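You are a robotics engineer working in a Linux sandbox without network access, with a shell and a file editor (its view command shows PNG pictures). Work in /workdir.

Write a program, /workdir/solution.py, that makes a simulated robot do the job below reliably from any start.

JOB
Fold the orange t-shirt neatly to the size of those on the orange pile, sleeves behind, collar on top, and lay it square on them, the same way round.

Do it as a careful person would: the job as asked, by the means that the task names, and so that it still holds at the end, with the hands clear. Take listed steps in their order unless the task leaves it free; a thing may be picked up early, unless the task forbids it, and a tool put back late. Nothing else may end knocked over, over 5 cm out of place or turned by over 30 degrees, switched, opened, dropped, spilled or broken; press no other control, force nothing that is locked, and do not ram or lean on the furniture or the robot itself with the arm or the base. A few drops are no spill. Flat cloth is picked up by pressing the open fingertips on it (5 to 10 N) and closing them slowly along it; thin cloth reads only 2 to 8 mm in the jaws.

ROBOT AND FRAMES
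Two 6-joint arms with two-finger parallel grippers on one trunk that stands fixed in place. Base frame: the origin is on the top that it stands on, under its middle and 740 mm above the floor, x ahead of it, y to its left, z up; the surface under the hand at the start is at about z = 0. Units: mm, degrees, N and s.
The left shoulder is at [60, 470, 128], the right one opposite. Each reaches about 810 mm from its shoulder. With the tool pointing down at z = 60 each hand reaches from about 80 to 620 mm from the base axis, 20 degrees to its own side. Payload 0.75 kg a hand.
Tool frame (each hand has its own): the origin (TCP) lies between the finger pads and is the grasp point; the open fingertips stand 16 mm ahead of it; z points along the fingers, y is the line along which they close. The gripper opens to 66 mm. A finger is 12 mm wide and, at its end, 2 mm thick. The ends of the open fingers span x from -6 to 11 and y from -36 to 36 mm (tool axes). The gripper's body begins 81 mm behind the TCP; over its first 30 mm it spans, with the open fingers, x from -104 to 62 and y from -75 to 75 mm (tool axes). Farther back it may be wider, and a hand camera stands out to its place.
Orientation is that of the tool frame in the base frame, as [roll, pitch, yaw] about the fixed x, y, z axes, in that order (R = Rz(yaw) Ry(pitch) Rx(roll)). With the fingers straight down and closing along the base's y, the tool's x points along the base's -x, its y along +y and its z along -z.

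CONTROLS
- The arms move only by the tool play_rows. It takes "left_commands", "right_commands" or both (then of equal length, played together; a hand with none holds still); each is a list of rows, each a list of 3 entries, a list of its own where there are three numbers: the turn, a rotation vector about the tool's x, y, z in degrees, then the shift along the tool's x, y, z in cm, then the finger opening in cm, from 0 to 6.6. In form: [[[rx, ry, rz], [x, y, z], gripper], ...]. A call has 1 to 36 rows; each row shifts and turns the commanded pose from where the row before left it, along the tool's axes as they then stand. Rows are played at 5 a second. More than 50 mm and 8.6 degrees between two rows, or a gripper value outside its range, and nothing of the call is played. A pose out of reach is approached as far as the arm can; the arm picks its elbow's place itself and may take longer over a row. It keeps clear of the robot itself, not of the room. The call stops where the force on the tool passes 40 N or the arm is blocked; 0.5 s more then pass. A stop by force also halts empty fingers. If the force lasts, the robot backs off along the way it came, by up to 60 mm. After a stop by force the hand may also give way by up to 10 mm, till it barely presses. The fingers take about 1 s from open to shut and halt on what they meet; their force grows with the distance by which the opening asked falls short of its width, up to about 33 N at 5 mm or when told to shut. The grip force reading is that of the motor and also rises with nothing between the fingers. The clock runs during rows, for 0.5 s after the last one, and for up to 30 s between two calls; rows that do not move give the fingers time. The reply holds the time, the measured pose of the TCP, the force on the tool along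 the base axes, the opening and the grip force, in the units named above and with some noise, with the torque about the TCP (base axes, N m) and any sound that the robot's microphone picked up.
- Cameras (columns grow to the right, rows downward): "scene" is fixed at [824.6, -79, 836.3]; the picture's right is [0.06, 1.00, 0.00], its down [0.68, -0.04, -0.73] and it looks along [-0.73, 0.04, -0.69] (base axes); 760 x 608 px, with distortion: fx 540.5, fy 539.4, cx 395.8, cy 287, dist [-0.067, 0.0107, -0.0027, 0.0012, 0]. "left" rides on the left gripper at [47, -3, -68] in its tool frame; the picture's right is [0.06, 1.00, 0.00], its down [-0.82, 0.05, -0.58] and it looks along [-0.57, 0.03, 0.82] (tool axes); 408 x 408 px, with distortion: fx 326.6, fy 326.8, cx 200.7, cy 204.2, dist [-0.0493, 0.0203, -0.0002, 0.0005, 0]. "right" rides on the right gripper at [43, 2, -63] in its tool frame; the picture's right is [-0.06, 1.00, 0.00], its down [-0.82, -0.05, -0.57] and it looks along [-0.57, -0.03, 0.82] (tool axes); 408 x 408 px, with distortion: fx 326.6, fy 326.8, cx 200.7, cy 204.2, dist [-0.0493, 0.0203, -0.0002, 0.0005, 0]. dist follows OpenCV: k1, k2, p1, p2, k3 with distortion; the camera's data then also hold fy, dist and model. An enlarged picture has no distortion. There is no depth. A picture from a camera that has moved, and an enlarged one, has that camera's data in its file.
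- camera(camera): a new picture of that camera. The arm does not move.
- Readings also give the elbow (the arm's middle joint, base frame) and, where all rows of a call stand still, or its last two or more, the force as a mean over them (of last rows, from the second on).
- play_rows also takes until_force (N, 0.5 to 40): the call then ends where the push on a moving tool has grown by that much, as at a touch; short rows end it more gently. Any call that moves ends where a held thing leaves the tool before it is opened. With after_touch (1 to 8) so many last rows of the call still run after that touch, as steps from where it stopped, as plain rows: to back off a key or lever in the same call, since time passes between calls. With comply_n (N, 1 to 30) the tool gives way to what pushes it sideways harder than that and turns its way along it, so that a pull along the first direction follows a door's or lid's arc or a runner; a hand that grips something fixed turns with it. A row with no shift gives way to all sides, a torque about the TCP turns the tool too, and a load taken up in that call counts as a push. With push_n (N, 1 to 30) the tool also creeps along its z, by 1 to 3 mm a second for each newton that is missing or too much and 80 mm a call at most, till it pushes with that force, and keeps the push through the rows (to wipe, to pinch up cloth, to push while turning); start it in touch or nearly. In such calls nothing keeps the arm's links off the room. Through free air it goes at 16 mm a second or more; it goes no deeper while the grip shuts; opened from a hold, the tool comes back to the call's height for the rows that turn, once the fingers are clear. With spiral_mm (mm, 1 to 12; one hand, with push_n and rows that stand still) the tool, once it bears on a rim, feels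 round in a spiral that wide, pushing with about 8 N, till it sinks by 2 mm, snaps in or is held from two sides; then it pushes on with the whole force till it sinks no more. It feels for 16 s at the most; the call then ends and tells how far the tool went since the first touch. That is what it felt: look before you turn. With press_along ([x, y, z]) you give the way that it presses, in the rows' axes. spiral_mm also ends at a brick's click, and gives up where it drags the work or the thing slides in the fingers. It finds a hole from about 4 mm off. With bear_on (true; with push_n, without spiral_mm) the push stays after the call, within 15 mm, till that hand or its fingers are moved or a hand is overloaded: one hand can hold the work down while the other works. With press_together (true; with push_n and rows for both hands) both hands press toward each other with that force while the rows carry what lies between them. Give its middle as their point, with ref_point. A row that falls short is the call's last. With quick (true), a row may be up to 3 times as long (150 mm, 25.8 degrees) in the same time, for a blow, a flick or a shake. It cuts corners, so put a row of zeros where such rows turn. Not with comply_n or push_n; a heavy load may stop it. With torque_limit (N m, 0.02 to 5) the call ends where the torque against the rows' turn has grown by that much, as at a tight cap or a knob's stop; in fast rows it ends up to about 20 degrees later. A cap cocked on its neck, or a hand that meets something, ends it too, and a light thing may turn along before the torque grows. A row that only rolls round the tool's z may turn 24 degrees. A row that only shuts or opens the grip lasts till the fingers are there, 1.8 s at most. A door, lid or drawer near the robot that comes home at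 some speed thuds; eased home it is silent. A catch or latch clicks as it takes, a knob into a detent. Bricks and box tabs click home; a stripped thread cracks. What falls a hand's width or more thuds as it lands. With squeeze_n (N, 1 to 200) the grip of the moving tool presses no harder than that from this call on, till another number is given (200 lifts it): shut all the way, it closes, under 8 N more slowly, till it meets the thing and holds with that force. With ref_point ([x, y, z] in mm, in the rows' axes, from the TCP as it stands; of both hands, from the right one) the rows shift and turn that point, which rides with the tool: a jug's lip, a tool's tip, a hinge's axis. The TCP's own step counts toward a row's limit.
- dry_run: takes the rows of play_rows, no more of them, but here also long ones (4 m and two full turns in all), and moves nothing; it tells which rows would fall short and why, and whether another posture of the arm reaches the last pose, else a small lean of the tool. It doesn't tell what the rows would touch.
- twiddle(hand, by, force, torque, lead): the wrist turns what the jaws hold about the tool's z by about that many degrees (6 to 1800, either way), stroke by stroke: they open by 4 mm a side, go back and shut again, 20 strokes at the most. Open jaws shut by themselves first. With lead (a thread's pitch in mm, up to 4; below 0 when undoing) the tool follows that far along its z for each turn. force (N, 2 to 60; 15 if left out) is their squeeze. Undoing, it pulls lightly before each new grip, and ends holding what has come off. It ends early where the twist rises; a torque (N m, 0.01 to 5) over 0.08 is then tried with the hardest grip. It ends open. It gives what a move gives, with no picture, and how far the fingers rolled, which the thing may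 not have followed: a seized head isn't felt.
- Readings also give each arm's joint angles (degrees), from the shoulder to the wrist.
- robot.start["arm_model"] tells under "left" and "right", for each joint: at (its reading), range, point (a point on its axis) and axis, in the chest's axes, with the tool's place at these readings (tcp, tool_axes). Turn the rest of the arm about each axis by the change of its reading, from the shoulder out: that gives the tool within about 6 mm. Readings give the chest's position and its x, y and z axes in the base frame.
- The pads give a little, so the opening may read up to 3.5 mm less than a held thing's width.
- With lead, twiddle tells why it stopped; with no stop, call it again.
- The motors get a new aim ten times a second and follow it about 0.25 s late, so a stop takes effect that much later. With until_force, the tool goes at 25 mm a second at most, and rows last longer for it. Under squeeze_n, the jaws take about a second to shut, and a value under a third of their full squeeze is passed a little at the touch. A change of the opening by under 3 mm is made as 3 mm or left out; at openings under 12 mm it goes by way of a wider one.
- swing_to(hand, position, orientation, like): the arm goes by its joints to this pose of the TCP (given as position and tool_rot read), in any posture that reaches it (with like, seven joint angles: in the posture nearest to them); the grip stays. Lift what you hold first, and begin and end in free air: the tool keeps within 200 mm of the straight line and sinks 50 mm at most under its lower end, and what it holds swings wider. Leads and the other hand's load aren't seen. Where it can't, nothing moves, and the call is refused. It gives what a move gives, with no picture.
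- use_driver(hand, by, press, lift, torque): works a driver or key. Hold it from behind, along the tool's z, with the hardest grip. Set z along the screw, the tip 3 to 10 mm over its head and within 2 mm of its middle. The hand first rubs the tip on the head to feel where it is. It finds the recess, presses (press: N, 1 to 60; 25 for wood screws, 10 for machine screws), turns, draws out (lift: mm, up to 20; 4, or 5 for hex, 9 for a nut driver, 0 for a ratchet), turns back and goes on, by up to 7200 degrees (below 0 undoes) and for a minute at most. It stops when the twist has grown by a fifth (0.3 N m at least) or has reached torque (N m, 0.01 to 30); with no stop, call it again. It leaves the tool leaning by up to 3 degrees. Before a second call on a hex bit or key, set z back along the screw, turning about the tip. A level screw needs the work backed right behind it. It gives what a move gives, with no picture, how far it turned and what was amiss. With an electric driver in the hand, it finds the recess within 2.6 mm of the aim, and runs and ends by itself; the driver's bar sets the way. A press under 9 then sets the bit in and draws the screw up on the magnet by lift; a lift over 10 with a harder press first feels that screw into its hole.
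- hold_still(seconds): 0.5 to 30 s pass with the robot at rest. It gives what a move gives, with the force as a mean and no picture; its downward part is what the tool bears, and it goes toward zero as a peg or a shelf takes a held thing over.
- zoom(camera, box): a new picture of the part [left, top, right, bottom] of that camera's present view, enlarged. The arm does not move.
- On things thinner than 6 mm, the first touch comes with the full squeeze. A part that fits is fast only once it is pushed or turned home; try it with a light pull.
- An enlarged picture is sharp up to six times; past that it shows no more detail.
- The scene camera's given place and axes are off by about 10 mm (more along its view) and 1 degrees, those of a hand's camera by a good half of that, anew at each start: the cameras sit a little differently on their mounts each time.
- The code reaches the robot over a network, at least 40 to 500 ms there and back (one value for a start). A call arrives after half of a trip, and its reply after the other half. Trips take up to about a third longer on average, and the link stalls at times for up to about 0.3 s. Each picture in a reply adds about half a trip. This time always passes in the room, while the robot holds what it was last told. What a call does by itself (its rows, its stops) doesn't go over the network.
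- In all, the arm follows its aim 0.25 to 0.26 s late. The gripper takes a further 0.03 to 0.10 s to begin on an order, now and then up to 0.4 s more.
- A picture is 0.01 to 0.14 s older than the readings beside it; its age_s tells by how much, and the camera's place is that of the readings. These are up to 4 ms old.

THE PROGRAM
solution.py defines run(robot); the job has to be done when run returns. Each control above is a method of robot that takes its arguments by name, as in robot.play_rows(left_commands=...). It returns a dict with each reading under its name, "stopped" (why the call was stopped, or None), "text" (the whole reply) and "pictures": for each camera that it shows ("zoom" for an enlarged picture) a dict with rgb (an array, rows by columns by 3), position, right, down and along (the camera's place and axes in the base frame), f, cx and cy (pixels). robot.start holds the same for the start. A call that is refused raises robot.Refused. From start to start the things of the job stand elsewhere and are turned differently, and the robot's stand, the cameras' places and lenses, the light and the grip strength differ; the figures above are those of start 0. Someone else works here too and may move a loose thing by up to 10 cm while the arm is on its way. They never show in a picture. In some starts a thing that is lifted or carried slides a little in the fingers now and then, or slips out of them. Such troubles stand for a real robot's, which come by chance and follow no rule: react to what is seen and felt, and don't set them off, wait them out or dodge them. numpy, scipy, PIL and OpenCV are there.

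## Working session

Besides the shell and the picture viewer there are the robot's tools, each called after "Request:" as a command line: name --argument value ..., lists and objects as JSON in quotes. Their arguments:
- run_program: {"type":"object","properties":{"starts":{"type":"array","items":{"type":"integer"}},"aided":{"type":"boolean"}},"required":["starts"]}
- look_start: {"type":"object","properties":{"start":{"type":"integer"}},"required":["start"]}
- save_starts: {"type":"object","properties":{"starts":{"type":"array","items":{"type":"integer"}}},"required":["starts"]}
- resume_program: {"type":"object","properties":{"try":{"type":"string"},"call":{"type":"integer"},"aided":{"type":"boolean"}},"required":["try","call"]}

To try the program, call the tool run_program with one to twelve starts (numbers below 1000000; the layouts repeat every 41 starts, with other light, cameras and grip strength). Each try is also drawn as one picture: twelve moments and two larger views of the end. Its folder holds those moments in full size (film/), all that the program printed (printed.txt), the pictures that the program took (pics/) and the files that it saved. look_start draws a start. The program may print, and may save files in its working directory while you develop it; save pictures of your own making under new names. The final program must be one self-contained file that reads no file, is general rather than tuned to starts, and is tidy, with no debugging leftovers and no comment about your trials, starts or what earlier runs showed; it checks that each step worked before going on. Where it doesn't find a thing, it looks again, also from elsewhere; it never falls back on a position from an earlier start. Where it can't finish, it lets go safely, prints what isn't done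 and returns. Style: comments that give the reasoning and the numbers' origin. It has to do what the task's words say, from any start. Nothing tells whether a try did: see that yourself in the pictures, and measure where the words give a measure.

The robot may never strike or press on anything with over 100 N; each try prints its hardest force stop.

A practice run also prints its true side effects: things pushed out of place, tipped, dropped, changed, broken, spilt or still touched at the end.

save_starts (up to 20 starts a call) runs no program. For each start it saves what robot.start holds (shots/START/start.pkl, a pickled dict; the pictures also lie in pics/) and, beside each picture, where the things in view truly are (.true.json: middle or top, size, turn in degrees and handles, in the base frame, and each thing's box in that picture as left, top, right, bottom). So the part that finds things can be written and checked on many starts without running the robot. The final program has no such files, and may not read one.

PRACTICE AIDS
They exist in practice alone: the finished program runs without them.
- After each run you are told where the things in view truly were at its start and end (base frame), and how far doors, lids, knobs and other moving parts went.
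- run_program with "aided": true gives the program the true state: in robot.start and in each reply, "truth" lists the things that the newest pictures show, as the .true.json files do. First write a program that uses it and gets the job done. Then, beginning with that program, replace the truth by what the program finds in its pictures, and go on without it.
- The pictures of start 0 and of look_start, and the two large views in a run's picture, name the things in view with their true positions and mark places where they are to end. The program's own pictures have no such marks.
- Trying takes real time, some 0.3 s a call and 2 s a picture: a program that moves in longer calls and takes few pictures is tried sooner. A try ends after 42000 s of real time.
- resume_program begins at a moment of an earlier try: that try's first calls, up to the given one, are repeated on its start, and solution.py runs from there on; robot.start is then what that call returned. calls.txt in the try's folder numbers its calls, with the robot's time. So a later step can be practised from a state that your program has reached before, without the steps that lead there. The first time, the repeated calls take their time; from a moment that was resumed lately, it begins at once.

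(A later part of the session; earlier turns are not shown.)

```bash
cd /workdir/dev; cat a.py g.py
```

```text
# ---------------------------------------------------------------------------
# Taking hold of cloth and carrying it
# ---------------------------------------------------------------------------

HOVER_Z = 85.0     # fingertips clear a heap
AIM_Z = 28.0       # here the lag of the soft joints is read and made up for
PRESS_Z = -3.0     # the cloth is met at 3 mm and the arm gives about 1 mm a newton: 5 to 10 N
PRESS_SLIDE = 5.0  # under that push the soft joints let the fingertips slide this far outward
EMPTY = 1.0        # shut jaws read 0, and 2 to 8 mm with cloth


def solve_path(hand, way, skew, flips):
    """(strain, flip, postures) that take hold at the way's first row and go through the others, or None.
    The jaws are alike both ways round; flip -1 is the way round opposite to the rows' heading."""
    best = None
    for flip in flips:
        path, strains = [], []
        for *point, yaw, lean, tilt in [[*way[0, :2], way[0, 2] + HOVER_Z, *way[0, 3:]], *way]:
            wish = (yaw + skew + 90 * (1 - flip), flip * lean, flip * tilt)
            q = posture(hand, np.array(point), wish[0], len(path) < 2 and len(flips) > 1, *wish[1:])
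            if q is None or (path and np.abs(q - path[-1]).max() > 110):
                break
            path.append(q)
            strains.append(1 - forward(hand, q)[3][:, 2] @ tool_axes(*wish)[:, 2])
        else:
            path = np.array(path)
            strain = 3 * strains[1] + strains[-1] + np.mean(strains) + np.abs(path[:, 5]).max() / 1500
            passed = np.vstack([between(a, b, 4) for a, b in zip(path, path[1:])])
            if allowed(hand, passed, leeway=5).all() and (best is None or strain < best[0]):
                best = (strain, flip, path)
    return best


class Carry:
    """One grip with one or both hands, and the way that the fingertips go from there."""

    def __init__(self, ways, opening=44.0, pace=ROW_MM, skews=(0, 25, -25), flips=(1, -1)):
        """ways: for each hand rows of x, y, z, the heading of the ridge in its jaws, lean and tilt.
        skews: by how much the ridge may be turned where the arm could not reach otherwise."""
        self.ways = {hand: np.pad(way, ((0, 0), (0, 6 - way.shape[1]))) for hand, way in ways.items()}
        self.opening, self.pace = opening, pace
        self.paths, self.flips, self.strain = {}, {}, 0.0
        for hand, way in self.ways.items():
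            best = (np.inf, None, None)
            for skew in skews:
                if best[0] > 0.6 and (solved := solve_path(hand, way, skew, flips)):
                    best = min(best, (solved[0] + abs(skew) / 100, *solved[1:]), key=lambda entry: entry[0])
            strain, self.flips[hand], self.paths[hand] = best
            self.strain += strain
            if not self.possible:
                return
        if len(ways) == 2 and not apart(self.paths['left'], self.paths['right']).all():
            self.strain = np.inf

    @property
    def possible(self):
        return np.isfinite(self.strain)


def easiest(carries):
    return min((carry for carry in carries if carry and carry.possible), key=lambda carry: carry.strain, default=None)


def first_possible(costs, build, tries=40):
    """The cheapest candidate that the arms can carry out."""
    for number in np.argsort(costs)[:tries]:
        if np.isfinite(costs[number]) and (carry := build(number)) and carry.possible:
            carry.strain += costs[number] / 30
            return carry
    return None


def pinch_strain(hand, points, yaws):
    """For many points at once: by how much the hand must lean to pinch there; inf where it cannot."""
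    leans = np.arange(-45.0, 46, 15)
    strain = np.full(len(points), np.inf)
    for flip in (0, 180):
        axes = tool_axes(np.asarray(yaws, float)[..., None] + flip, leans)
        q = inverse(hand, lifted(points, 0.0)[:, None] - axes @ FINGERTIP, axes)
        good = allowed(hand, q) & (q[..., 2] > 36)
        strain = np.minimum(strain, np.where(good, 3 - 3 * np.cos(np.radians(leans)), np.inf).min(1))
    return strain


def shifted(hand, q, shift):
    """The posture with the hand shifted, but not turned."""
    _, _, tcp, axes = forward(hand, q)
    return inverse(hand, tcp + shift, axes)


def smooth(corners, spacing=70.0):
    """Rows along a polyline, no more than spacing mm and 45 degrees of heading apart."""
    corners = np.array(corners, float)
    rows = [corners[0]]
    for a, b in zip(corners, corners[1:]):
        count = max(1, distance(a[:3], b[:3]) / spacing, np.abs(a - b)[3:4].sum() / 45)
        rows += list(between(a, b, int(np.ceil(count))))
    return np.array(rows)


def hover(arms, carry):
    hands = list(carry.paths)
    for hand in HANDS:
        if hand not in hands:
            arms.go_park(hand)
    for order in (hands, hands[::-1]):
        if all(arms.travel(hand, carry.paths[hand][0], carry.opening) for hand in order):
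            return
        for hand in HANDS:
            arms.go_park(hand)
    raise Blocked('no way to the cloth')


def shut(arms, postures):
    arms.play([(postures, 0.0, ROW_MM)])
    arms.holding = set(postures)
    if min(arms.width(hand) for hand in postures) < EMPTY:
        raise Blocked('the fingers caught no cloth')


def pinch(arms, carry):
    hover(arms, carry)
    down = {hand: path[1] for hand, path in carry.paths.items()}
    over = {hand: shifted(hand, q, [0, 0, AIM_Z]) for hand, q in down.items()}
    arms.play([(over, None, 30)])
    pressed = {}
    for hand, q in down.items():
        lag = np.clip(fingertip(hand, over[hand]) - arms.tip(hand), -10, 10)
        inward = unit(SHOULDER[hand][:2] - arms.tip(hand)[:2])
        pressed[hand] = shifted(hand, q, lag + [*PRESS_SLIDE * inward, PRESS_Z])
    arms.play([(pressed, None, 14)])
    shut(arms, pressed)
    log('pinched', [(h, arms.tip(h), fingertip(h, down[h]), arms.width(h)) for h in down])  #D


def follow(arms, carry, first=2, last=None):
    count = len(next(iter(carry.paths.values())))
    steps = [({hand: path[i] for hand, path in carry.paths.items()}, None, carry.pace)
             for i in range(first, count if last is None else last)]
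    if steps:
        arms.play(steps)
    if min(arms.width(hand) for hand in carry.paths) < EMPTY:
        raise Blocked('the cloth slipped out')


def let_go(arms, hands, opening=24.0):
    """Opens a little, so as not to shove the cloth, and backs away along the fingers and upward."""
    here = {hand: arms.aim(hand) for hand in hands}
    above = {}
    for hand in hands:
        back = unit([0, 0, 1] - forward(hand, here[hand])[3][:, 2])
        raised = [shifted(hand, here[hand], rise * way) for rise in (80, 55, 30) for way in (back, np.eye(3)[2])]
        above[hand] = next((q for q in raised if allowed(hand, q)), here[hand])
    arms.holding = set()
    arms.play([(here, opening, ROW_MM)])
    arms.play([(above, None, 25)])


# ---------------------------------------------------------------------------
# Where there is room
# ---------------------------------------------------------------------------

class Room:
    """The free part of the table."""

    def __init__(self, pile, far_edge):
        x, y = GRID[..., 0], GRID[..., 1]
        FREE_Y[:] = np.percentile(np.r_[FREE_Y, pile.corners(margin=10)[:, 1]], [0, 100])
        self.pile = pile
        self.to_pile = signed_distance(polygon_mask(pile.corners()))
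        self.to_robot = np.minimum(np.hypot(x, y) - POLE_FOOT_RADIUS,
                                   np.hypot(x - SHOULDER['left'][0], np.abs(y) - SHOULDER['left'][1]) - ARM_FOOT_RADIUS)
        self.to_things = np.minimum(self.to_pile - 8, self.to_robot)
        self.to_edge = np.minimum.reduce([far_edge - x, x + 70, y - FREE_Y[0], FREE_Y[1] - y])
        self.clearance = np.minimum(self.to_things, self.to_edge)

    def crowding(self, points, margin=25.0):
        """How much points (..., n, 2) lack of their margin to anything."""
        return (np.maximum(margin - map_value(self.clearance, points), 0)**2).mean(-1)**0.5


def placings(step=30.0, angle_step=15.0):
    """A grid of places and headings on the table: the places, the headings and their unit vectors."""
    x, y, angle = (part.ravel() for part in np.meshgrid(
        np.arange(30.0, 620, step), np.arange(-420.0, 421, step), np.arange(0.0, 360, angle_step)))
    return np.c_[x, y], angle, toward(angle).T


def placed(shape, places, directions):
    """A shape (n, 2) at each of the places, its x along each of the directions."""
    return places[:, None] + shape[:, :1] * directions[:, None] + shape[:, 1:] * left_of(directions.T).T[:, None]


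def stretch(hand, points, easy=570.0):
    """How far points lie beyond where the hand reaches with its fingers about down."""
    far = distance(points, SHOULDER[hand][:2])
    return np.maximum(far - easy, 0) + np.maximum(230 - far, 0)


# ---------------------------------------------------------------------------
# Spreading the shirt
# ---------------------------------------------------------------------------

HANG_Z = 535.0   # the shirt's longest line, from a hem corner to the far sleeve, hangs free
LAY_Z = 12.0
HEM_GRIP = np.array([17.0, 140.0])  # where on the pattern a hem corner is pinched
HEM_DROP = 420.0                    # from there to the collar


def nearest_alike(yaw, wanted):
    """The jaws are alike both ways round: yaw or its opposite, whichever is nearer to wanted."""
    return wanted + wrap(2 * (yaw - wanted)) / 2


def tip_near(mask, point, size=40.0):
    """Where to pinch the cloth's tip at point, and the heading in which the tip points."""
    cells = GRID[mask].astype(float)
    grip = cells[distance(cells, point) < size].mean(0)
    return grip, heading(grip - cells[distance(cells, point) < 2 * size].mean(0))


def corner_near(mask, point, outward):
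    """The mask's point near this one that stands out most in the given direction."""
    points = outline(mask)
    away = distance(points, point)
    points = points[away < away.min() + 45]
    return points[np.argmax(points @ outward)]


def farthest_pair(mask):
    points = outline(mask)[::3]
    spans = distance(points[:, None], points)
    return points[list(np.unravel_index(spans.argmax(), spans.shape))]


def plan_line(room, grip, yaw, surface=0.0):
    """One hand hangs the shirt up by grip and lays it down in a line, so that its lowest corner trails."""
    places, angles, directions = placings()
    line = placed(np.array([[x, y] for x in np.linspace(-260, 290, 10) for y in (-70, 0, 70)]), places, directions)
    tails, ends = places - 260 * directions, places + 260 * directions
    shared = 2 * room.crowding(line) + 0.02 * distance(tails, grip) + 0.5 * np.maximum(np.abs(ends[:, 1]) - 430, 0)
    options = []
    for hand in HANDS:
        turned = yaw + np.array([0.0, 30, -30, 60, -60, 90])
        strains = pinch_strain(hand, np.tile(grip, (6, 1)), turned) + np.abs(turned - yaw) / 100
        if np.isinf(strains.min()):
            continue
        # The run-up may come in at an angle, where the arm would not reach straight behind the line.
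        bends = np.array([0.0, -35, 35, -70, 70])
        run_ups = tails - 150 * np.moveaxis(toward(angles + bends[:, None]), 0, -1)
        reaches = distance(run_ups, SHOULDER[hand][:2])
        run_up_costs = (0.05 * np.abs(bends)[:, None] + 0.3 * np.maximum(reaches - 620, 0) + 1000 * (reaches > 670)
                        + 0.2 * np.maximum(70 - map_value(room.to_things, run_ups), 0)
                        + 0.6 * np.maximum(150 - distance(run_ups, 0), 0))
        starts = run_ups[run_up_costs.argmin(0), np.arange(len(angles))]
        costs = (shared + run_up_costs.min(0) + 0.3 * stretch(hand, ends)
                 + 0.3 * stretch(other(hand), tails + 70 * directions))

        def build(n):
            # Up high the arm reaches farthest with the hand in line with it.
            first, top, last = (heading(point - SHOULDER[hand][:2]) for point in (grip, starts[n], ends[n]))
            first, last = nearest_alike(turned[strains.argmin()], first), nearest_alike(angles[n], last)
            carry = Carry({hand: smooth([
                [*grip, surface, first], [*grip, surface + 110, first], [*(grip + starts[n]) / 2, 400, top],
                [*starts[n], HANG_Z, top], [*tails[n], HANG_Z - 40, top],
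                [*(tails[n] + 130 * directions[n]), HANG_Z - 120, top],
                [*(ends[n] - 30 * directions[n]), 45, last], [*ends[n], LAY_Z, last]], 120)}, skews=(0,))
            carry.footprint = line[n]
            return carry
        options.append(first_possible(costs, build))
    return easiest(options)


class Lays:
    """Ways in which both hands lift the shirt by two grips, stretch it and lay it down, trailing."""

    def __init__(self, grips, span, drop, sides=(1, -1)):
        """The cloth hangs down by drop. The hands lead toward the given sides of the line
        from the first grip to the second (1: its left)."""
        self.grips, self.span, self.drop, self.sides = grips, span, drop, sides

    def best(self, costs, ends, angles, run=None, tries=25):
        """The best of the lays that end at ends, leading along angles, after a run of that length."""
        directions = toward(angles).T
        starts = ends - (run or self.drop + 50) * directions
        options = []
        for first_hand in HANDS:
            # Lines are headings from the right hand to the left one; past 115 degrees off y the arms would cross.
            line_now = 90 + wrap(heading(SIDE[first_hand] * (self.grips[0] - self.grips[1])) - 90)
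            for side in self.sides if abs(line_now - 90) < 115 else ():
                lines = 90 + wrap(angles + 90 * side * SIDE[first_hand] - 90)
                halves = self.span / 2 * toward(lines).T
                effort = 0.03 * np.abs(lines - line_now) + 0.05 * np.abs(lines - 90) + sum(
                    0.3 * stretch(hand, at + SIDE[hand] * halves, easy)
                    for hand in HANDS for at, easy in ((starts, 620), (ends, 570)))
                options.append(first_possible(np.where(np.abs(lines - 90) < 100, costs + effort, np.inf),
                                              lambda n: self._carry(line_now, lines[n], starts[n], ends[n]), tries))
        return easiest(options)

    def _carry(self, line_now, line, start, end):
        middle, apart_now, high = np.mean(self.grips, 0), distance(*self.grips), self.drop + 10
        direction = unit(end - start)
        # A shallow touch-down makes the cloth trail instead of piling up.
        poses = smooth([[*middle, 0, line_now, apart_now], [*middle, 90, line_now, apart_now],
                        [*(middle + start) / 2, 0.75 * high, (line_now + line) / 2, self.span],
                        [*start, high, line, self.span], [*(start + 0.28 * (end - start)), high - 70, line, self.span],
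                        [*(end - 30 * direction), 40, line, self.span], [*end, LAY_Z, line, self.span]], 80)
        offsets = poses[:, 4:] / 2 * np.c_[toward(poses[:, 3]).T, np.zeros(len(poses))]
        carry = Carry({hand: np.c_[poses[:, :3] + SIDE[hand] * offsets, poses[:, 3]] for hand in HANDS})
        carry.direction = direction
        carry.footprint = placed(np.array([[x, y * max(200, self.span / 2)] for x in (20, 20 - self.drop)
                                           for y in (-1, 1)]), end[None], direction[None])[0]
        return carry

    def anywhere(self, room):
        places, angles, directions = placings()
        shape = np.array([[x, y] for x in np.linspace(-0.5, 0.5, 7) * self.drop for y in np.linspace(-245, 245, 7)])
        starts = places - (self.drop / 2 + 70) * directions
        costs = 2 * room.crowding(placed(shape, places, directions)) + 0.5 * np.maximum(110 - distance(starts, 0), 0)
        return self.best(costs, places + (self.drop / 2 - 20) * directions, angles)

    def crosswise(self, room):
        """A short lay that leaves the grips along x, so that the hands can change corners."""
        ends, angles, directions = placings(20.0)
        across = np.abs(directions[:, 0]) < 0.1
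        ends, angles, directions = ends[across], angles[across], directions[across]
        shape = np.array([[x, y] for x in (20, -80, -180, -280) for y in np.linspace(-160, 160, 5)])
        costs = 2 * room.crowding(placed(shape, ends, directions))
        for hand in HANDS:
            for side in (1, -1):
                corners = ends + [side * self.span / 2, 0]
                costs += 10 * np.minimum.reduce([pinch_strain(hand, corners, np.full(len(ends), yaw))
                                                 for yaw in (0, 25, -25)])
        return self.best(costs, ends, angles, run=260.0)
```

```bash
cd /workdir/dev; cat f.py z.py m.py r.py fake.py t7.py d.py
```

```text
# ---------------------------------------------------------------------------
# Folding
# ---------------------------------------------------------------------------

SLEEVE_X, HEM_X = 305.0, 25.0  # where along the pattern the sides are pinched
# The side folds taper toward the hem. That gives the flaps there enough cloth to stay down,
# and makes up for the width that the cross fold squeezes out of them.
HEM_TAPER = 20.0
SIDE_LOOP, CROSS_LOOP = 9.0, 14.0  # cloth that the round of a fold takes up
SHOULDER_Y = 68.0                  # the cross fold's grips hold both the shoulder and the sleeve's flap


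def edge_at(mask, start, direction):
    """How far from start the mask ends along direction."""
    steps = np.arange(0.0, 320)
    return steps[map_value(mask, start + steps[:, None] * direction) > 0.5].max(initial=0)


def tracked(lie, mask, open_sides):
    """The pattern's place from the parts of the outline that no fold has changed."""
    points = outline(mask)
    numbers = [*lie.origin, lie.angle]
    for tolerance in (10, 5, 3):
        x, y = Lie(*numbers).on_pattern(points).T
        use = ((x > 370) & (np.abs(y) < 72)) | ((x < 40) & (np.abs(y) < 50))
        for side in open_sides:
            use |= (x < 225) & (side * y > 0)
        if use.sum() < 30:
            break
        numbers = least_squares(lambda n: Lie(*n).outline_distance(points[use]), numbers,
                                loss='cauchy', f_scale=tolerance, x_scale=(1, 1, 0.3)).x
    return Lie(*numbers)


def fold_way(edge, goal, inward, bite, opening, land, last_tilt):
    """The way that turns the cloth's edge over from edge to goal. The inner finger bites this far
    in from the edge and the outer one stands on the table, so little cloth is gathered."""
    start, end = edge + bite * inward, goal - bite * inward
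    free = distance(start, end) / 2 + 5
    # The arc is high, so that the flap hangs and does not shove the shirt. The fingers end
    # pointing back at the fold, as the cloth runs.
    rows = [[*(start - opening / 2 * inward), 0, 0]] + [
        [*(start + part * (end - start)), z, swing * last_tilt]
        for part, z, swing in ((0, 0.35 * free + 8, 0), (0.2, 0.75 * free + 10, 0), (0.5, 0.9 * free + 12, 0.3),
                               (0.8, 0.65 * free + 12, 0.7), (1.04, 0.2 * free + land, 1), (1, land, 1))]
    return np.array([[x, y, z, heading(inward) - 90, 0, tilt] for x, y, z, tilt in rows])


def plan_side_fold(lie, edge, x, side, cloth, line):
    """Folds the side over along line; cloth is how much of it lies between the shirt's middle and edge."""
    goal = lie.unfolded(np.array([x, side * (2 * line + SIDE_LOOP - cloth)]))
    way = fold_way(edge, goal, -side * left_of(lie.up), 25.0, 36.0, 14.0, -50.0)
    return easiest(Carry({hand: way}, opening=36.0, pace=22.0) for hand in HANDS)


def cross_fold_x(length):
    """Where on the pattern to fold across, for the collar's half to come out this long."""
    return NECK_SIDE[0] - length - CROSS_LOOP


def plan_cross_fold(lie, edges, length):
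    """Both hands turn the shoulders at edges over onto the hem."""
    fold = cross_fold_x(length)
    ways = []
    for edge, opposite in zip(edges, edges[::-1]):
        x, y = lie.on_pattern(edge)
        way = fold_way(edge, lie.unfolded(np.array([2 * fold + CROSS_LOOP - x, y])), -lie.up, 38.0, 44.0, 22.0, -40.0)
        # The hands are wider than the grips are apart, so their fingers lean toward each other.
        way[:, 4] = np.sign(toward(way[0, 3]) @ (opposite - edge))
        ways.append(way)
    for lean in (30, 40, 50):
        leaning = [way * [1, 1, 1, 1, lean, 1] for way in ways]
        if carry := easiest(Carry(dict(zip(hands, leaning)), pace=30.0) for hands in (HANDS, HANDS[::-1])):
            return carry
    return None


def side_lines(pile):
    """(x, half width) of the side folds on the pattern."""
    return (HEM_X, pile.width / 2 - HEM_TAPER), (SLEEVE_X, pile.width / 2)


def folded_at(lie, pile):
    """Where the folded shirt will lie."""
    middle = cross_fold_x(pile.length) - pile.length / 2
    return Stack(lie.unfolded(np.array([middle, 0.0])), -lie.up, pile.width, pile.length, 0.0)


# ---------------------------------------------------------------------------
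# Onto the pile
# ---------------------------------------------------------------------------
# Often only one arm reaches the pile, and hung from one hand a folded shirt falls apart. So a
# finger slides under its edge, the jaws hold all layers, and the hand tows it low onto the pile.

SCOOP_TILT, SCOOP_OPENING = -55.0, 60.0  # any flatter, and the finger rail would meet the table
SCOOP_RUN, SCOOP_DEPTH = 45.0, 32.0      # the lower finger glides from this far outside to this far under
SCOOP_BITE = 26.0                        # the edge ends up this far behind the fingertips
# From the lower fingertip to the middle between both, forward and up.
SCOOP_AHEAD, SCOOP_RISE = (SCOOP_OPENING / 2 + 1) * toward(-SCOOP_TILT)
TOW_TILT = -48.0
# Towed, the shirt follows like a trailer: it points from its centre of weight to the grip and
# pivots about a point this far behind the grip. The fold's end is the heavier one.
TOW_BAR, HEAVY_SHIFT = 165.0, 20.0
LEADS = np.arange(70.0, 291, 10)  # angles from the collar to the grip; the hem does not reach the collar's end


def weight_centre(stack):
    return stack.centre - HEAVY_SHIFT * stack.up


def rim_along(stack, leads):
    """How far the stack's outline is from its centre of weight at these angles from its collar."""
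    along, across = toward(leads)
    return np.minimum((stack.length / 2 + np.sign(along) * HEAVY_SHIFT) / np.maximum(np.abs(along), 1e-6),
                      stack.width / 2 / np.maximum(np.abs(across), 1e-6))


def tow_curve(grip, angle, goal, goal_angle, count=15):
    """Grips (..., count, 2) and headings that tow the shirt from one place and heading to another.
    The pivot runs on a cubic curve."""
    first, last = (np.moveaxis(toward(a), 0, -1)[..., None, :] for a in (angle, goal_angle))
    start, end = grip[..., None, :] - TOW_BAR * first, goal[..., None, :] - TOW_BAR * last
    third = distance(start, end)[..., None] / 3
    # A short first handle and a long last one do the turning early, before the climb.
    near, far = start + 0.7 * third * first, end - 1.5 * third * last
    t = np.linspace(0, 1, count)[:, None]
    pivots = (1 - t)**3 * start + 3 * t * (1 - t)**2 * near + 3 * t**2 * (1 - t) * far + t**3 * end
    directions = unit((1 - t)**2 * (near - start) + 2 * t * (1 - t) * (far - near) + t**2 * (end - far))
    return pivots + TOW_BAR * directions, np.degrees(np.unwrap(np.arctan2(directions[..., 1], directions[..., 0])))


def tow_costs(room, stack, goal, leads):
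    """For each lead the grips, the headings and how awkward that tow is."""
    arm = rim_along(stack, leads) - SCOOP_BITE
    angles = [heading(end.up) + leads for end in (stack, goal)]
    start, end = (weight_centre(at) + (arm * toward(angle)).T for at, angle in zip((stack, goal), angles))
    grips, headings = tow_curve(start, angles[0], end, angles[1])
    steps = np.diff(grips, axis=1)
    # Pulled far off its trailing line, the shirt would buckle.
    slant = np.abs(wrap(heading(steps.T).T - (headings[:, 1:] + headings[:, :-1]) / 2))
    costs = 0.15 * slant.mean(1) + 0.5 * slant[:, -5:].mean(1) + 2 * np.maximum(slant.max(1) - 50, 0)
    directions = toward(headings.T).T
    ups = toward((headings - leads[:, None]).ravel()).T
    centres = (grips - arm[:, None, None] * directions).reshape(-1, 2) + HEAVY_SHIFT * ups
    rim = placed(plane_grid((-1, 1.1), (-1, 1.1), 0.5).reshape(-1, 2) * (stack.length / 2, stack.width / 2), centres, ups)
    # The pile itself may stand close to the robot or the table's edge; the way need be no freer than that.
    for clearance in (room.to_robot, room.to_edge + 20):
        nearest = map_value(clearance, rim).min(1).reshape(headings.shape)
        costs += np.maximum(np.minimum(nearest[:, [0, -1]].min(1), 10) - nearest.min(1), 0)
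    # An edge or a corner leads evenly; in between the shirt climbs the pile askew.
    costs += 0.15 * np.abs(leads[:, None] - [90, 135, 180, 225, 270]).min(1) + 3 * (np.abs(np.abs(leads - 180) - 45) < 23)
    return grips, headings, costs


def tow_rows(room, grips, headings, floor):
    """The way from floor, the height that the shirt lies on, to the top of whatever it ends on."""
    gaps = map_value(room.to_pile, grips)
    to_end = np.cumsum(np.r_[0, distance(grips[1:], grips[:-1])[::-1]])[::-1]
    # The finger rail runs 150 mm ahead of the grip and must clear the pile. At the pile's edge
    # the grip is higher yet, so that the shirt's drooping corners pass over it.
    top = room.pile.top
    z = np.interp(gaps, [30, 110, 190, 260], [top + 62, top + 30, top + 22, 36])
    z = np.minimum(z, (top if gaps[-1] < 30 else 0) + 30 + 0.45 * to_end)
    return np.array([[*grip, max(height, floor + 30), angle - 90, 0, TOW_TILT]
                     for grip, height, angle in zip(grips, z, headings)])


def plan_tow(room, stack, goal, mask=None, tries=8):
    """The tow that brings the folded shirt from stack to goal, or None."""
    grips, headings, costs = tow_costs(room, stack, goal, LEADS)
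    options = []
    for hand in HANDS:
        def build(n):
            out = toward(headings[n, 0])
            centre = weight_centre(stack)
            edge = centre + out * (rim_along(stack, LEADS[n]) if mask is None else edge_at(mask, centre, out))
            glide = [[*(edge + (step - SCOOP_AHEAD) * out), SCOOP_RISE, headings[n, 0] - 90, 0, SCOOP_TILT]
                     for step in (SCOOP_RUN, -SCOOP_DEPTH)]
            rows = tow_rows(room, grips[n], headings[n], 0.0)
            carry = Carry({hand: np.vstack([glide, rows[1:]])}, SCOOP_OPENING, 22.0, skews=(0,))
            carry.lead, carry.headings = LEADS[n], headings[n]
            # The finger rail is as low as the lower finger and needs room behind it.
            behind = edge + np.outer([SCOOP_RUN, 100, 170], out)
            fits = carry.possible and map_value(room.to_things, behind).min() > 25
            return carry if fits and forward(hand, carry.paths[hand][1])[3][:, 2] @ tool_axes(*glide[0][3:])[:, 2] > 0.93 else None
        effort = 0.1 * stretch(hand, grips, 640).max(1)
        options.append(first_possible(np.where(costs + effort < 60, costs + effort, np.inf), build, tries))
    return easiest(options)


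def scoop(arms, carry):
    """Slides the lower finger under the shirt's edge and shuts the jaws on all its layers."""
    (hand, path), = carry.paths.items()
    start, end = carry.ways[hand][:2, :3]
    hover(arms, carry)
    arms.play([({hand: shifted(hand, path[1], [0, 0, 22])}, None, 30)])
    lag = np.clip(start + [0, 0, 22] - arms.tip(hand), -10, 10)
    arms.play([({hand: shifted(hand, path[1], lag)}, None, 10)])
    # Pushed along the table the finger would jam. So it only touches down to feel the height, and
    # then glides 2 mm above that in short steps, each corrected by what the last one missed.
    rise = np.array([0, 0, arms.tip(hand)[2] + 2 - start[2]])
    lag = np.array([0, 0, 2.0])
    for wanted in between(start, end, 6) + rise:
        q = shifted(hand, path[1], wanted + lag - start)
        arms.play([({hand: q}, None, 8)])
        log('glide', wanted - arms.tip(hand))  #D
        lag += np.array([0.5, 0.5, 0.8]) * np.clip(wanted - arms.tip(hand), -8, 8)
    shut(arms, {hand: q})


def moved_to(stack, mask, guess, seen):
    """Where the folded shirt is now: stack and mask show it earlier, seen are points of its outline now."""
    distances = signed_distance(mask)

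    def misfit(numbers):
        up = toward(numbers[2])
        return map_value(distances, stack.point((seen - numbers[:2]) @ np.array([up, left_of(up)]).T))

    numbers = [*guess.centre, heading(guess.up)]
    for tolerance in (20, 8, 4):
        numbers = least_squares(misfit, numbers, loss='cauchy', f_scale=tolerance, x_scale=(1, 1, 0.5)).x
    found = Stack(numbers[:2], toward(numbers[2]), stack.width, stack.length, stack.top)
    return found, float(np.mean(np.abs(misfit(numbers)) < 10))


# ---------------------------------------------------------------------------
# Where to lay the shirt flat
# ---------------------------------------------------------------------------

def flat_places(room):
    """Places where the flat shirt can be folded and towed from: the Lies and how awkward each is."""
    pile = room.pile
    places, angles, ups = placings(20.0, 10.0)

    def at(points):
        return placed(np.array(points, float) - PATTERN_MIDDLE, places, ups)

    body = [[x, y] for x in np.linspace(0, 400, 9) for y in np.linspace(-157, 157, 5)] + [[432, 53], [432, -53]]
    sleeves = [mirrored(point, side) for point in (CUFF_LOW, CUFF_TOP) for side in (1, -1)]
    collar_end = 2 * cross_fold_x(pile.length) + CROSS_LOOP - NECK_SIDE[0]
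    costs = (np.maximum(15 - map_value(room.clearance, at(body)).min(1), 0)
             + 0.3 * np.maximum(5 - map_value(room.clearance, at(sleeves)).min(1), 0)
             + np.maximum(15 - map_value(room.to_things, at([[collar_end, y] for y in (-90, 0, 90)])).min(1), 0)
             + 0.3 * np.maximum(60 - map_value(room.to_robot, at([[490, y] for y in range(-200, 201, 50)])).min(1), 0))
    keep = np.argsort(costs)[:1500]
    places, angles, ups, costs = places[keep], angles[keep], ups[keep], costs[keep]
    for x, y in ((HEM_X, 150), (SLEEVE_X, 205)):
        for side in (1, -1):
            costs += 12 * np.minimum.reduce([pinch_strain(hand, at([[x, side * y]])[:, 0], angles + skew) + abs(skew) / 50
                                             for hand in HANDS for skew in (0, 25, -25)])
    for hand in HANDS:
        side = SIDE[hand] * np.where(ups[:, :1] > 0, 1, -1)
        shoulder, landing, hem, run_up = (np.where(side > 0, *np.swapaxes(at([[x, y], [x, -y]]), 0, 1)) for x, y in (
            (405, SHOULDER_Y), (collar_end + 40, SHOULDER_Y), HEM_GRIP, (480, HEM_GRIP[1])))
        costs += 6 * np.minimum.reduce([pinch_strain(hand, shoulder, angles + 90 + skew) + abs(skew) / 50
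                                        for skew in (0, 25, -25)])
        costs += 0.1 * (stretch(hand, landing) + stretch(hand, hem) + stretch(hand, run_up, 650))
    lies = []
    for n in np.argsort(costs)[:150]:
        lie = Lie(*places[n], angles[n])
        lies.append((costs[n] + min(tow_costs(room, folded_at(lie, pile), pile, LEADS)[2].min(), 60), lie))
    return sorted(lies, key=lambda entry: entry[0])


# ---------------------------------------------------------------------------
# The job
# ---------------------------------------------------------------------------

class GiveUp(Exception):
    """The job cannot be finished."""


class Job:
    def __init__(self, robot):
        self.arms = Arms(robot)
        self.eyes = Eyes(robot, self.arms)
        self.pile = self.room = None
        self.looks = 0  #D

    def survey(self):
        """A map of all the table in front of the robot."""
        x, y = GRID[..., 0], GRID[..., 1]
        front = ((x > 0) & (x < 700) & (np.abs(y) < 520) & (np.hypot(x, y) > 80)
                 & (np.hypot(x - SHOULDER['left'][0], np.abs(y) - SHOULDER['left'][1]) > 150))
        for hand in HANDS:
            self.arms.go_park(hand)
        table = TableMap([self.eyes.take('scene')], z=FEATURE_Z)
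        return self.eyes.fill(table, lambda seen: front | grown(seen.orange, 30), 8)

    def calibrate(self):
        table = self.survey()
        centres = [middle_of(mask) for mask in pieces(table.orange, neck=35)]
        views = list(table.views)
        for hand in HANDS:
            self.arms.go_park(other(hand))
            views += self.eyes.varied_views(hand, centres, 9, 0)
        pairs = matched_rays(views, centres)
        errors, gaps = fit_errors(views, pairs)
        log('calibrated', len(gaps), np.median(gaps), errors)  #D
        self.eyes.errors = errors
        self.arms.offset = {hand: errors[hand][:6] for hand in HANDS}
        views = [view.correct(errors) for view in views]
        self.pile, others = find_pile(TableMap(views, z=FEATURE_Z))
        self.far_edge = TableMap(views, z=0.0).far_edge()
        self.room = Room(self.pile, self.far_edge)
        log('pile', self.pile.__dict__, 'edge', self.far_edge)  #D
        return outline(others[0])

    def look(self, expected):
        """A new map of the shirt, which is expected round these points, and its mask."""
        near = grown(polygon_mask(cv2.convexHull(np.float32(expected))[:, 0]), 20)
        off_pile = ~polygon_mask(self.pile.corners(margin=14))
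        free = (self.room.to_things > 10) & (self.room.to_edge > -40)

        def wanted(table):
            return free & (near | grown(table.orange & off_pile, 30))
        for hand in HANDS:
            self.arms.go_park(hand)
        table = self.eyes.fill(TableMap(pile=self.pile), wanted, 5)
        found = pieces(table.orange & off_pile)
        self.looks += 1  #D
        dump('look%02d' % self.looks, dict(views=[v.__dict__ for v in table.views], pile=self.pile.__dict__, edge=self.far_edge, errors=self.eyes.errors, truth=self.arms.reply.get('truth'), commanded=self.arms.commanded, clock=self.arms.reply['clock'], marks=getattr(self, 'marks', [])))  #D
        log('LOOK', self.looks, len(table.views), 'area', area(found[0]), 't', self.arms.reply['clock'], [t for t in self.arms.reply.get('truth', []) if 'corners' in t])  #D
        return table, found[0]

    def perform(self, carry):
        log('CARRY', carry.strain, {h: (w[0], w[-1]) for h, w in carry.ways.items()})  #D
        self.marks = [w[i, :2] for w in carry.ways.values() for i in (0, -1)]  #D
        pinch(self.arms, carry)
        top = int(np.argmax(next(iter(carry.ways.values()))[:, 2])) + 2
        follow(self.arms, carry, 2, top)
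        self.eyes.take('scene')  #D
        follow(self.arms, carry, top)
        self.eyes.take('scene')  #D
        let_go(self.arms, list(carry.paths))


def restore(robot, path, start):
    """Debug only: a Job from a stored look."""
    D = pickle.load(open(path, 'rb')); S = pickle.load(open('/workdir/shots/%d/start.pkl' % start, 'rb'))
    class Fake: pass
    fake = Fake(); fake.start = S
    job = Job(fake)
    job.arms.robot = job.eyes.robot = robot
    job.arms.reply = robot.start
    job.arms.commanded = D['commanded']
    job.arms.opening = {h: 66.0 for h in HANDS}
    job.eyes.errors = D['errors']; job.arms.offset = {h: D['errors'][h][:6] for h in HANDS}
    job.pile = Stack(**{k: D['pile'][k] for k in ('centre', 'up', 'width', 'length', 'top')}); job.far_edge = D['edge']
    job.room = Room(job.pile, job.far_edge)
    def mk(d):
        v = View.__new__(View); v.__dict__.update(d); return v
    table = TableMap([mk(d) for d in D['views']], pile=job.pile)
    return job, table, pieces(table.orange & ~polygon_mask(job.pile.corners(14)))[0]
# offline robot: follows commands exactly, returns stored pictures
import sys,os
os.chdir('/tmp'); exec(open('/workdir/solution.py').read())
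S=pickle.load(open('/workdir/shots/11/start.pkl','rb'))
class R:
    start=dict(S)
    def __init__(s,cmd):
        s.pose={h:[np.array(cmd[h][0]),np.array(cmd[h][1])] for h in HANDS}; s.t=0; s.start=s.reply()
    def reply(s):
        r=dict(stopped=None,clock=s.t)
        for h in HANDS:
            r[h+'_position']=s.pose[h][0]; r[h+'_tool_rot']=Rotation.from_matrix(s.pose[h][1]).as_euler('xyz',degrees=True); r[h+'_width']=5; r[h+'_force']=[0,0,0]; r[h+'_finger_force']=0
        return r
    def play_rows(s,left_commands=None,right_commands=None,**k):
        for h,rows in (('left',left_commands),('right',right_commands)):
            for t,d,g in rows or []:
                assert np.linalg.norm(t)<=8.6 and np.linalg.norm(d)<=5, (t,d)
                s.pose[h][0]=s.pose[h][0]+s.pose[h][1]@np.array(d)*10; s.pose[h][1]=s.pose[h][1]@Rotation.from_rotvec(t,degrees=True).as_matrix()
        s.t+=0.2*len(left_commands or right_commands)+0.5
        return s.reply()
    def camera(s,camera): return dict(pictures=S['pictures'])
exec(open('/workdir/dev/fake.py').read())
D=pickle.load(open('/workdir/runs/014_start11/look05.pkl','rb'))
pile_look=lambda job:0
run(R(D['commanded']))
# offline helpers
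import sys,os
os.chdir('/tmp')
exec(''.join(open('/workdir/dev/'+f).read() for f in os.environ.get('MODS','k.py v.py c.py y.py p.py s.py a.py g.py f.py z.py').split()))
sys.path.insert(0,'/workdir/dev')
from vis0 import tile,save
def mkview(d):
    v=View.__new__(View); v.__dict__.update(d); return v
def show(im):
    "map image -> picture with +x up, +y left"
    im=np.asarray(im)
    if im.dtype==bool: im=im*255
    im=np.clip(im,0,255).astype(np.uint8)
    if im.ndim==2: im=np.dstack([im]*3)
    return np.ascontiguousarray(im[::-1,::-1])
def px(p):
    p=np.asarray(p,float); return np.stack([GRID.shape[1]-1-(p[...,1]-MAP_Y[0])/CELL,GRID.shape[0]-1-(p[...,0]-MAP_X[0])/CELL],-1)
def ipx(p): return tuple(int(round(v)) for v in px(p))
```

```bash
cd /workdir/dev; cat e8lib.py e9.py looks.py big.py res.sh vis0.py; ls ../runs | head -80
```

```text
def edge_at(mask, start, direction, far=320):
    """How far from start the mask ends along direction."""
    steps = np.arange(0.0, far)
    return steps[map_value(mask, start + steps[:, None] * direction) > 0.5].max()


def track(lie, mask, open_sides):
    """The pattern's pose from the parts of the outline that no fold has changed."""
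    points = outline(mask)
    numbers = [*lie.origin, lie.angle]
    for band in (30, 15, 8):
        x, y = Lie(*numbers).on_pattern(points).T
        use = ((x > 370) & (np.abs(y) < 72)) | ((x < 40) & (np.abs(y) < 50))
        for side in open_sides:
            use |= (x < 225) & (side * y > 0)
        numbers = least_squares(lambda n: Lie(*n).outline_distance(points[use]), numbers, loss='cauchy', f_scale=band / 3, x_scale=(1, 1, 0.3)).x
    log('track', np.array(numbers))
    return Lie(*numbers)


def fold_way(edge, inward, flap, bite, opening, land=14.0, end_tilt=-50.0, radius=8.0):
    """edge: point of the outline, flap: from there to the fold, bite: inner finger's distance from the edge."""
    free = flap - bite
    travel = 2 * free - 1.14 * radius
    exit_at = edge + bite * inward
    rows = [[*(exit_at - opening / 2 * inward), 0, 0]]
    for part, z, swing in ((0.0, 0.35 * free + 8, 0), (0.2, 0.75 * free + 10, 0), (0.5, 0.9 * free + 12, 0.3), (0.8, 0.65 * free + 12, 0.7), (1.04, 0.2 * free + land, 1), (1, land, 1)):
        rows.append([*(exit_at + part * travel * inward), z, swing * end_tilt])
    rows = np.array(rows)
    return np.c_[rows[:, :3], np.full(len(rows), heading(inward) - 90), np.zeros(len(rows)), rows[:, 3]]


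def best_carry(ways, **kw):
    if len(ways) == 1:
        options = [Carry({h: ways[0]}, **kw) for h in HANDS]
    else:
        options = [Carry(dict(zip(hs, ways)), **kw) for hs in (HANDS, HANDS[::-1])]
    c = min(options, key=lambda c: c.strain)
    return c if c.possible else None


def go(job, carry, mask):
    if carry is None:
        log('NO CARRY'); return None
    try:
        job.perform(carry)
    except Blocked as e:
        log('BLOCKED', e); let_go(job.arms, list(carry.paths))
    return job.look(getattr(carry, 'footprint', outline(mask)))


def pile_look(job):
    table = TableMap(z=55.0)
    near = polygon_mask(job.pile.corners(40))
    job.eyes.fill(table, lambda t: near, 3)
    dump('pilelook%.0f' % job.arms.reply['clock'], dict(views=[v.__dict__ for v in table.views], pile=job.pile.__dict__, truth=job.arms.reply.get('truth')))
    log('PILE LOOK', job.arms.reply.get('truth'))




def scoop(job, hand, edge, out, depth=32.0, opening=60.0, tilt=-55.0, surface=0.0):
    arms = job.arms
    yaw = heading(out) - 90
    best = None
    for flip in (1, -1):
        axes = tool_axes(yaw + 90 * (1 - flip), 0.0, flip * tilt)
        upper = axes[:, 1] * np.sign(axes[2, 1])
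        def q_at(s, z):
            return inverse(hand, lifted(edge + s * out, z) + upper * (opening / 2 + 1) - axes @ FINGERTIP, axes)
        qs = np.array([q_at(50, 80), q_at(50, 22), q_at(50, 0), q_at(-depth, 0)])
        log('scoop', flip, qs, allowed(hand, qs))
        if allowed(hand, qs).all() and (best is None or abs(qs[0, 5]) < abs(best[1][0, 5])): best = flip, qs
    flip, qs = best
    arms.go_park(other(hand))
    assert arms.travel(hand, qs[0], opening)
    arms.play([({hand: qs[1]}, None, 30)])
    lag = fingertip(hand, qs[1]) - arms.tip(hand)
    arms.play([({hand: shifted(hand, qs[2], lag + [0, 0, 0])}, None, 10)])
    level = arms.tip(hand)[2]
    goal = fingertip(hand, qs[2]); goal[2] = level + 2.0
    bias = np.array([0, 0, 3.0])
    for s in (38, 26, 12, -2, -17, -depth):
        want = goal + lifted((s - 50) * out, 0)
        q = shifted(hand, qs[2], want + bias - fingertip(hand, qs[2]))
        arms.play([({hand: q}, None, 8)])
        err = want - arms.tip(hand)
        log('glide', s, err)
        bias = bias + np.array([0.5, 0.5, 0.8]) * err
    job.eyes.take('scene'); job.eyes.take(hand)
    arms.play([({hand: q}, 0.0, 14)])
    job.eyes.take('scene')
    return flip


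def drag(job, hand, flip, way, pace=22.0, shots=3):
    qs = [posture(hand, r[:3], r[3] + 90 * (1 - flip), False, flip * r[4], flip * r[5]) for r in way]
    log('drag', np.array(qs), [np.degrees(np.arccos(-forward(hand, q)[3][2, 2])).round() for q in qs])
    for i in range(0, len(qs), shots):
        job.arms.play([({hand: q}, None, pace) for q in qs[i:i + shots]])
        job.eyes.take('scene')


def run(robot):
    job, table, mask = restore(robot, '/workdir/runs/014_start11/look05.pkl', 11)
    pack = printed_stack(table, mask); pile = job.pile
    out, last = -left_of(pack.up), -left_of(pile.up)
    edge = pack.centre + 96 * out
    flip = scoop(job, 'left', edge, out)
    grip = job.arms.tip('left')[:2]
    first = heading(out) - 90; final = first + wrap(heading(last) - heading(out))
    at = lambda s: pile.centre + s * last
    way = smooth([[*grip, 35, first, 0, -55], [*at(-230), 45, final, 0, -55], [*at(-130), 100, final, 0, -55],
                  [*at(0), 95, final, 0, -50], [*at(pile.width / 2 - 42), pile.top + 25, final, 0, -45]], 50)
    drag(job, 'left', flip, way)
    let_go(job.arms, ['left'], 40.0)
    job.arms.go_park('left'); job.arms.go_park('right')
    pile_look(job)
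exec(open('/workdir/dev/d.py').read())
import glob
def load_look(f,z=CLOTH_Z):
    D=pickle.load(open(f,'rb')); p=Stack(**{k:D['pile'][k] for k in ('centre','up','width','length','top')})
    return D,p,TableMap([mkview(d) for d in D['views']],z,pile=p)
def crop_look(f,half=150,scale=1.0):
    D,p,T=load_look(f); im=show(T.colour)
    m=pieces(T.orange&~polygon_mask(p.corners(14)))[0]
    for t in D['truth'] or []:
        if 'own_corners' in t:
            for k,c in enumerate(t['own_corners']): cv2.circle(im,ipx(c[:2]),3,(255,0,0) if k<2 else (0,0,255),-1)
            cv2.circle(im,ipx(t['neck'][:2]),3,(0,160,0),-1)
    for g in D.get('marks',[]): cv2.drawMarker(im,ipx(g),(0,0,0),cv2.MARKER_CROSS,8)
    o=outline(m); c=ipx((o.min(0)+o.max(0))/2)
    im=np.pad(im,((300,300),(300,300),(0,0)))[c[1]+300-half:c[1]+300+half,c[0]+300-half:c[0]+300+half].copy()
    im=cv2.resize(im,None,fx=scale,fy=scale,interpolation=cv2.INTER_AREA if scale<1 else cv2.INTER_CUBIC)
    cv2.putText(im,f.split('_start')[1].replace('/look',':')[:-4]+' %.0f'%(area(m)/1000),(3,14),0,.5,(255,0,0),1)
    return im
if __name__=='__main__':
    run=sys.argv[1]; first=int(sys.argv[2]); n=int(sys.argv[3]); scale=float(sys.argv[4]); ims=[]
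    ds=[f'/workdir/runs/{run}_start{s}' for s in sys.argv[5:]] or sorted(glob.glob(f'/workdir/runs/{run}_*'))
    for d in ds:
        fs=sorted(glob.glob(d+'/look*.pkl'))[first-1:first-1+n]
        ims+=[crop_look(f,160,scale) for f in fs]
        if n<8 and len(ds)>6: ims+=[np.zeros((10,10,3),np.uint8)]*(n-len(fs))
        else: ims+=[np.zeros((10,10,3),np.uint8)]*(-len(fs)%min(n,7))
    cols=n*max(1,int(1600/(320*scale*n))) if n<8 else 7
    save('/tmp/a.png',tile(ims,cols))
exec(open('/workdir/dev/looks.py').read().split("if __name__")[0])
def fine(f,centre=None,half=270,cell=0.7,z=CLOTH_Z):
    D=pickle.load(open(f,'rb')); vs=[mkview(d) for d in D['views']]
    if centre is None:
        _,p,T=load_look(f); o=outline(pieces(T.orange&~polygon_mask(p.corners(14)))[0]); centre=(o.min(0)+o.max(0))/2
    P=lifted(plane_grid((-half,half),(-half,half),cell)+centre,z); acc=0; W=1e-9
    for v in vs:
        r=distance(P,v.position); w=((v.sample(v.unhidden().astype(np.float32),P)>0.99)*((v.position[2]-z)/r)**8*(400/r)**2)**3
        acc=acc+w[...,None]*v.sample(v.rgb,P); W=W+w
    im=show(acc/W[...,None])
    q=lambda p:tuple(int(a) for a in (im.shape[0]-1-(np.array(p[:2])-centre+half)/cell)[::-1])
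    for t in D['truth'] or []:
        if 'own_corners' in t:
            for k,c in enumerate(t['own_corners']): cv2.circle(im,q(c),3,(255,0,0) if k<2 else (0,0,255),-1)
            cv2.circle(im,q(t['neck']),3,(0,160,0),-1)
    for g in D.get('marks',[]): cv2.drawMarker(im,q(g),(0,0,0),cv2.MARKER_CROSS,8)
    cv2.putText(im,f.split('runs/')[1][:-4],(3,14),0,.5,(255,0,0),1)
    return im
if __name__=='__main__':
    # big.py cell half cols RUN_startS:look ...
    cell,half,cols=float(sys.argv[1]),float(sys.argv[2]),int(sys.argv[3]); ims=[]
    for a in sys.argv[4:]:
        d,ns=a.split(':')
        for n in ns.split(','):
            if n=='p':
                for f in sorted(glob.glob(f'/workdir/runs/{d}/pilelook*.pkl')): ims.append(fine(f,pickle.load(open(f,'rb'))['pile']['centre'],half,cell,55.))
            else: ims.append(fine(f'/workdir/runs/{d}/look{int(n):02d}.pkl',None,half,cell))
    save('/tmp/a.png',tile(ims,cols))
#!/bin/bash
# res.sh RUN_startS : log + combined picture of scene shots and the pile look
cd /workdir/dev; date; cut -c1-200 ../runs/$1/log.txt | grep -v '^ \[' | grep -v "${2:-^  play}"
rm -f /tmp/a.png /tmp/b.png; python sc.py $1 230 130 760 540 0.72 4 && cp /tmp/a.png /tmp/b.png; python big.py 0.7 190 1 $1:p
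python - <<'P'
import cv2,numpy as np
a,b=cv2.imread('/tmp/a.png'),cv2.imread('/tmp/b.png')
w=max(a.shape[1],b.shape[1]); cv2.imwrite('/tmp/a.png',np.vstack([np.pad(i,((0,0),(0,w-i.shape[1]),(0,0))) for i in (b,a)]))
P
import numpy as np, cv2
def project(c,P):
    P=np.asarray(P,float); d=P-c['position']
    z=d@c['along']; x=d@c['right']/z; y=d@c['down']/z
    r2=x*x+y*y; ok=(z>1)&(r2<1.5)
    if 'dist' in c:
        k1,k2,p1,p2,k3=c['dist']; k=1+k1*r2+k2*r2*r2
        x,y=x*k+2*p1*x*y+p2*(r2+2*x*x),y*k+p1*(r2+2*y*y)+2*p2*x*y
    return np.stack([np.where(ok,c['f']*x+c['cx'],-1e4),np.where(ok,c.get('fy',c['f'])*y+c['cy'],-1e4)],-1)
def top(c,z=0,x=(-200,900),y=(-800,800),s=2.):
    X,Y=np.meshgrid(np.arange(x[1],x[0],-s),np.arange(y[1],y[0],-s),indexing='ij')
    uv=project(c,np.stack([X,Y,np.full_like(X,z)],-1)).astype(np.float32)
    return cv2.remap(c['rgb'],uv[...,0],uv[...,1],cv2.INTER_LINEAR)
def grid(im,x=(-200,900),y=(-800,800),s=2.,step=100,lab=True):
    im=im.copy(); o=im.copy()
    for v in range(int(np.ceil(x[0]/step))*step,int(x[1])+1,step):
        r=int((x[1]-v)/s); cv2.line(o,(0,r),(im.shape[1],r),(0,0,255),1)
    for v in range(int(np.ceil(y[0]/step))*step,int(y[1])+1,step):
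        r=int((y[1]-v)/s); cv2.line(o,(r,0),(r,im.shape[0]),(0,0,255),1)
    im=cv2.addWeighted(im,.75,o,.25,0)
    if lab:
        for v in range(int(np.ceil(x[0]/step))*step,int(x[1])+1,step): cv2.putText(im,str(v),(0,int((x[1]-v)/s)),0,.35,(255,0,0),1)
        for v in range(int(np.ceil(y[0]/step))*step,int(y[1])+1,step): cv2.putText(im,str(v),(int((y[1]-v)/s),10),0,.35,(255,0,0),1)
    return im
def load(path):
    import json
    c=json.load(open(path[:-4]+'.json'))
    for k in ('position','right','down','along'): c[k]=np.array(c[k],float)
    c['rgb']=cv2.imread(path)[...,::-1].copy(); return c
def save(path,im): cv2.imwrite(path,im[...,::-1])
def tile(ims,n):
    h=max(i.shape[0] for i in ims); w=max(i.shape[1] for i in ims)
    M=np.zeros(((len(ims)+n-1)//n*h,n*w,3),np.uint8)
    for k,i in enumerate(ims): M[k//n*h:k//n*h+i.shape[0],k%n*w:k%n*w+i.shape[1]]=i
    return M
003_start8
004_start11
005_start11
005_start17
005_start18
005_start21
006_start0
006_start11
006_start12
006_start17
006_start18
006_start19
006_start21
006_start33
006_start35
006_start38
006_start6
006_start8
007_start17
007_start18
007_start19
007_start33
008_start0
008_start1
008_start11
008_start14
008_start2
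008_start22
008_start23
008_start24
008_start30
008_start33
008_start5
008_start8
009_start0
009_start1
009_start11
009_start12
009_start17
009_start18
009_start19
009_start2
009_start21
009_start30
009_start33
009_start8
010_start0
010_start1
010_start11
010_start12
010_start17
010_start18
010_start19
010_start2
010_start21
010_start33
010_start6
010_start8
011_start0
012_start5
013_start11
014_start11
015_start11
016_start11
017_start11
```

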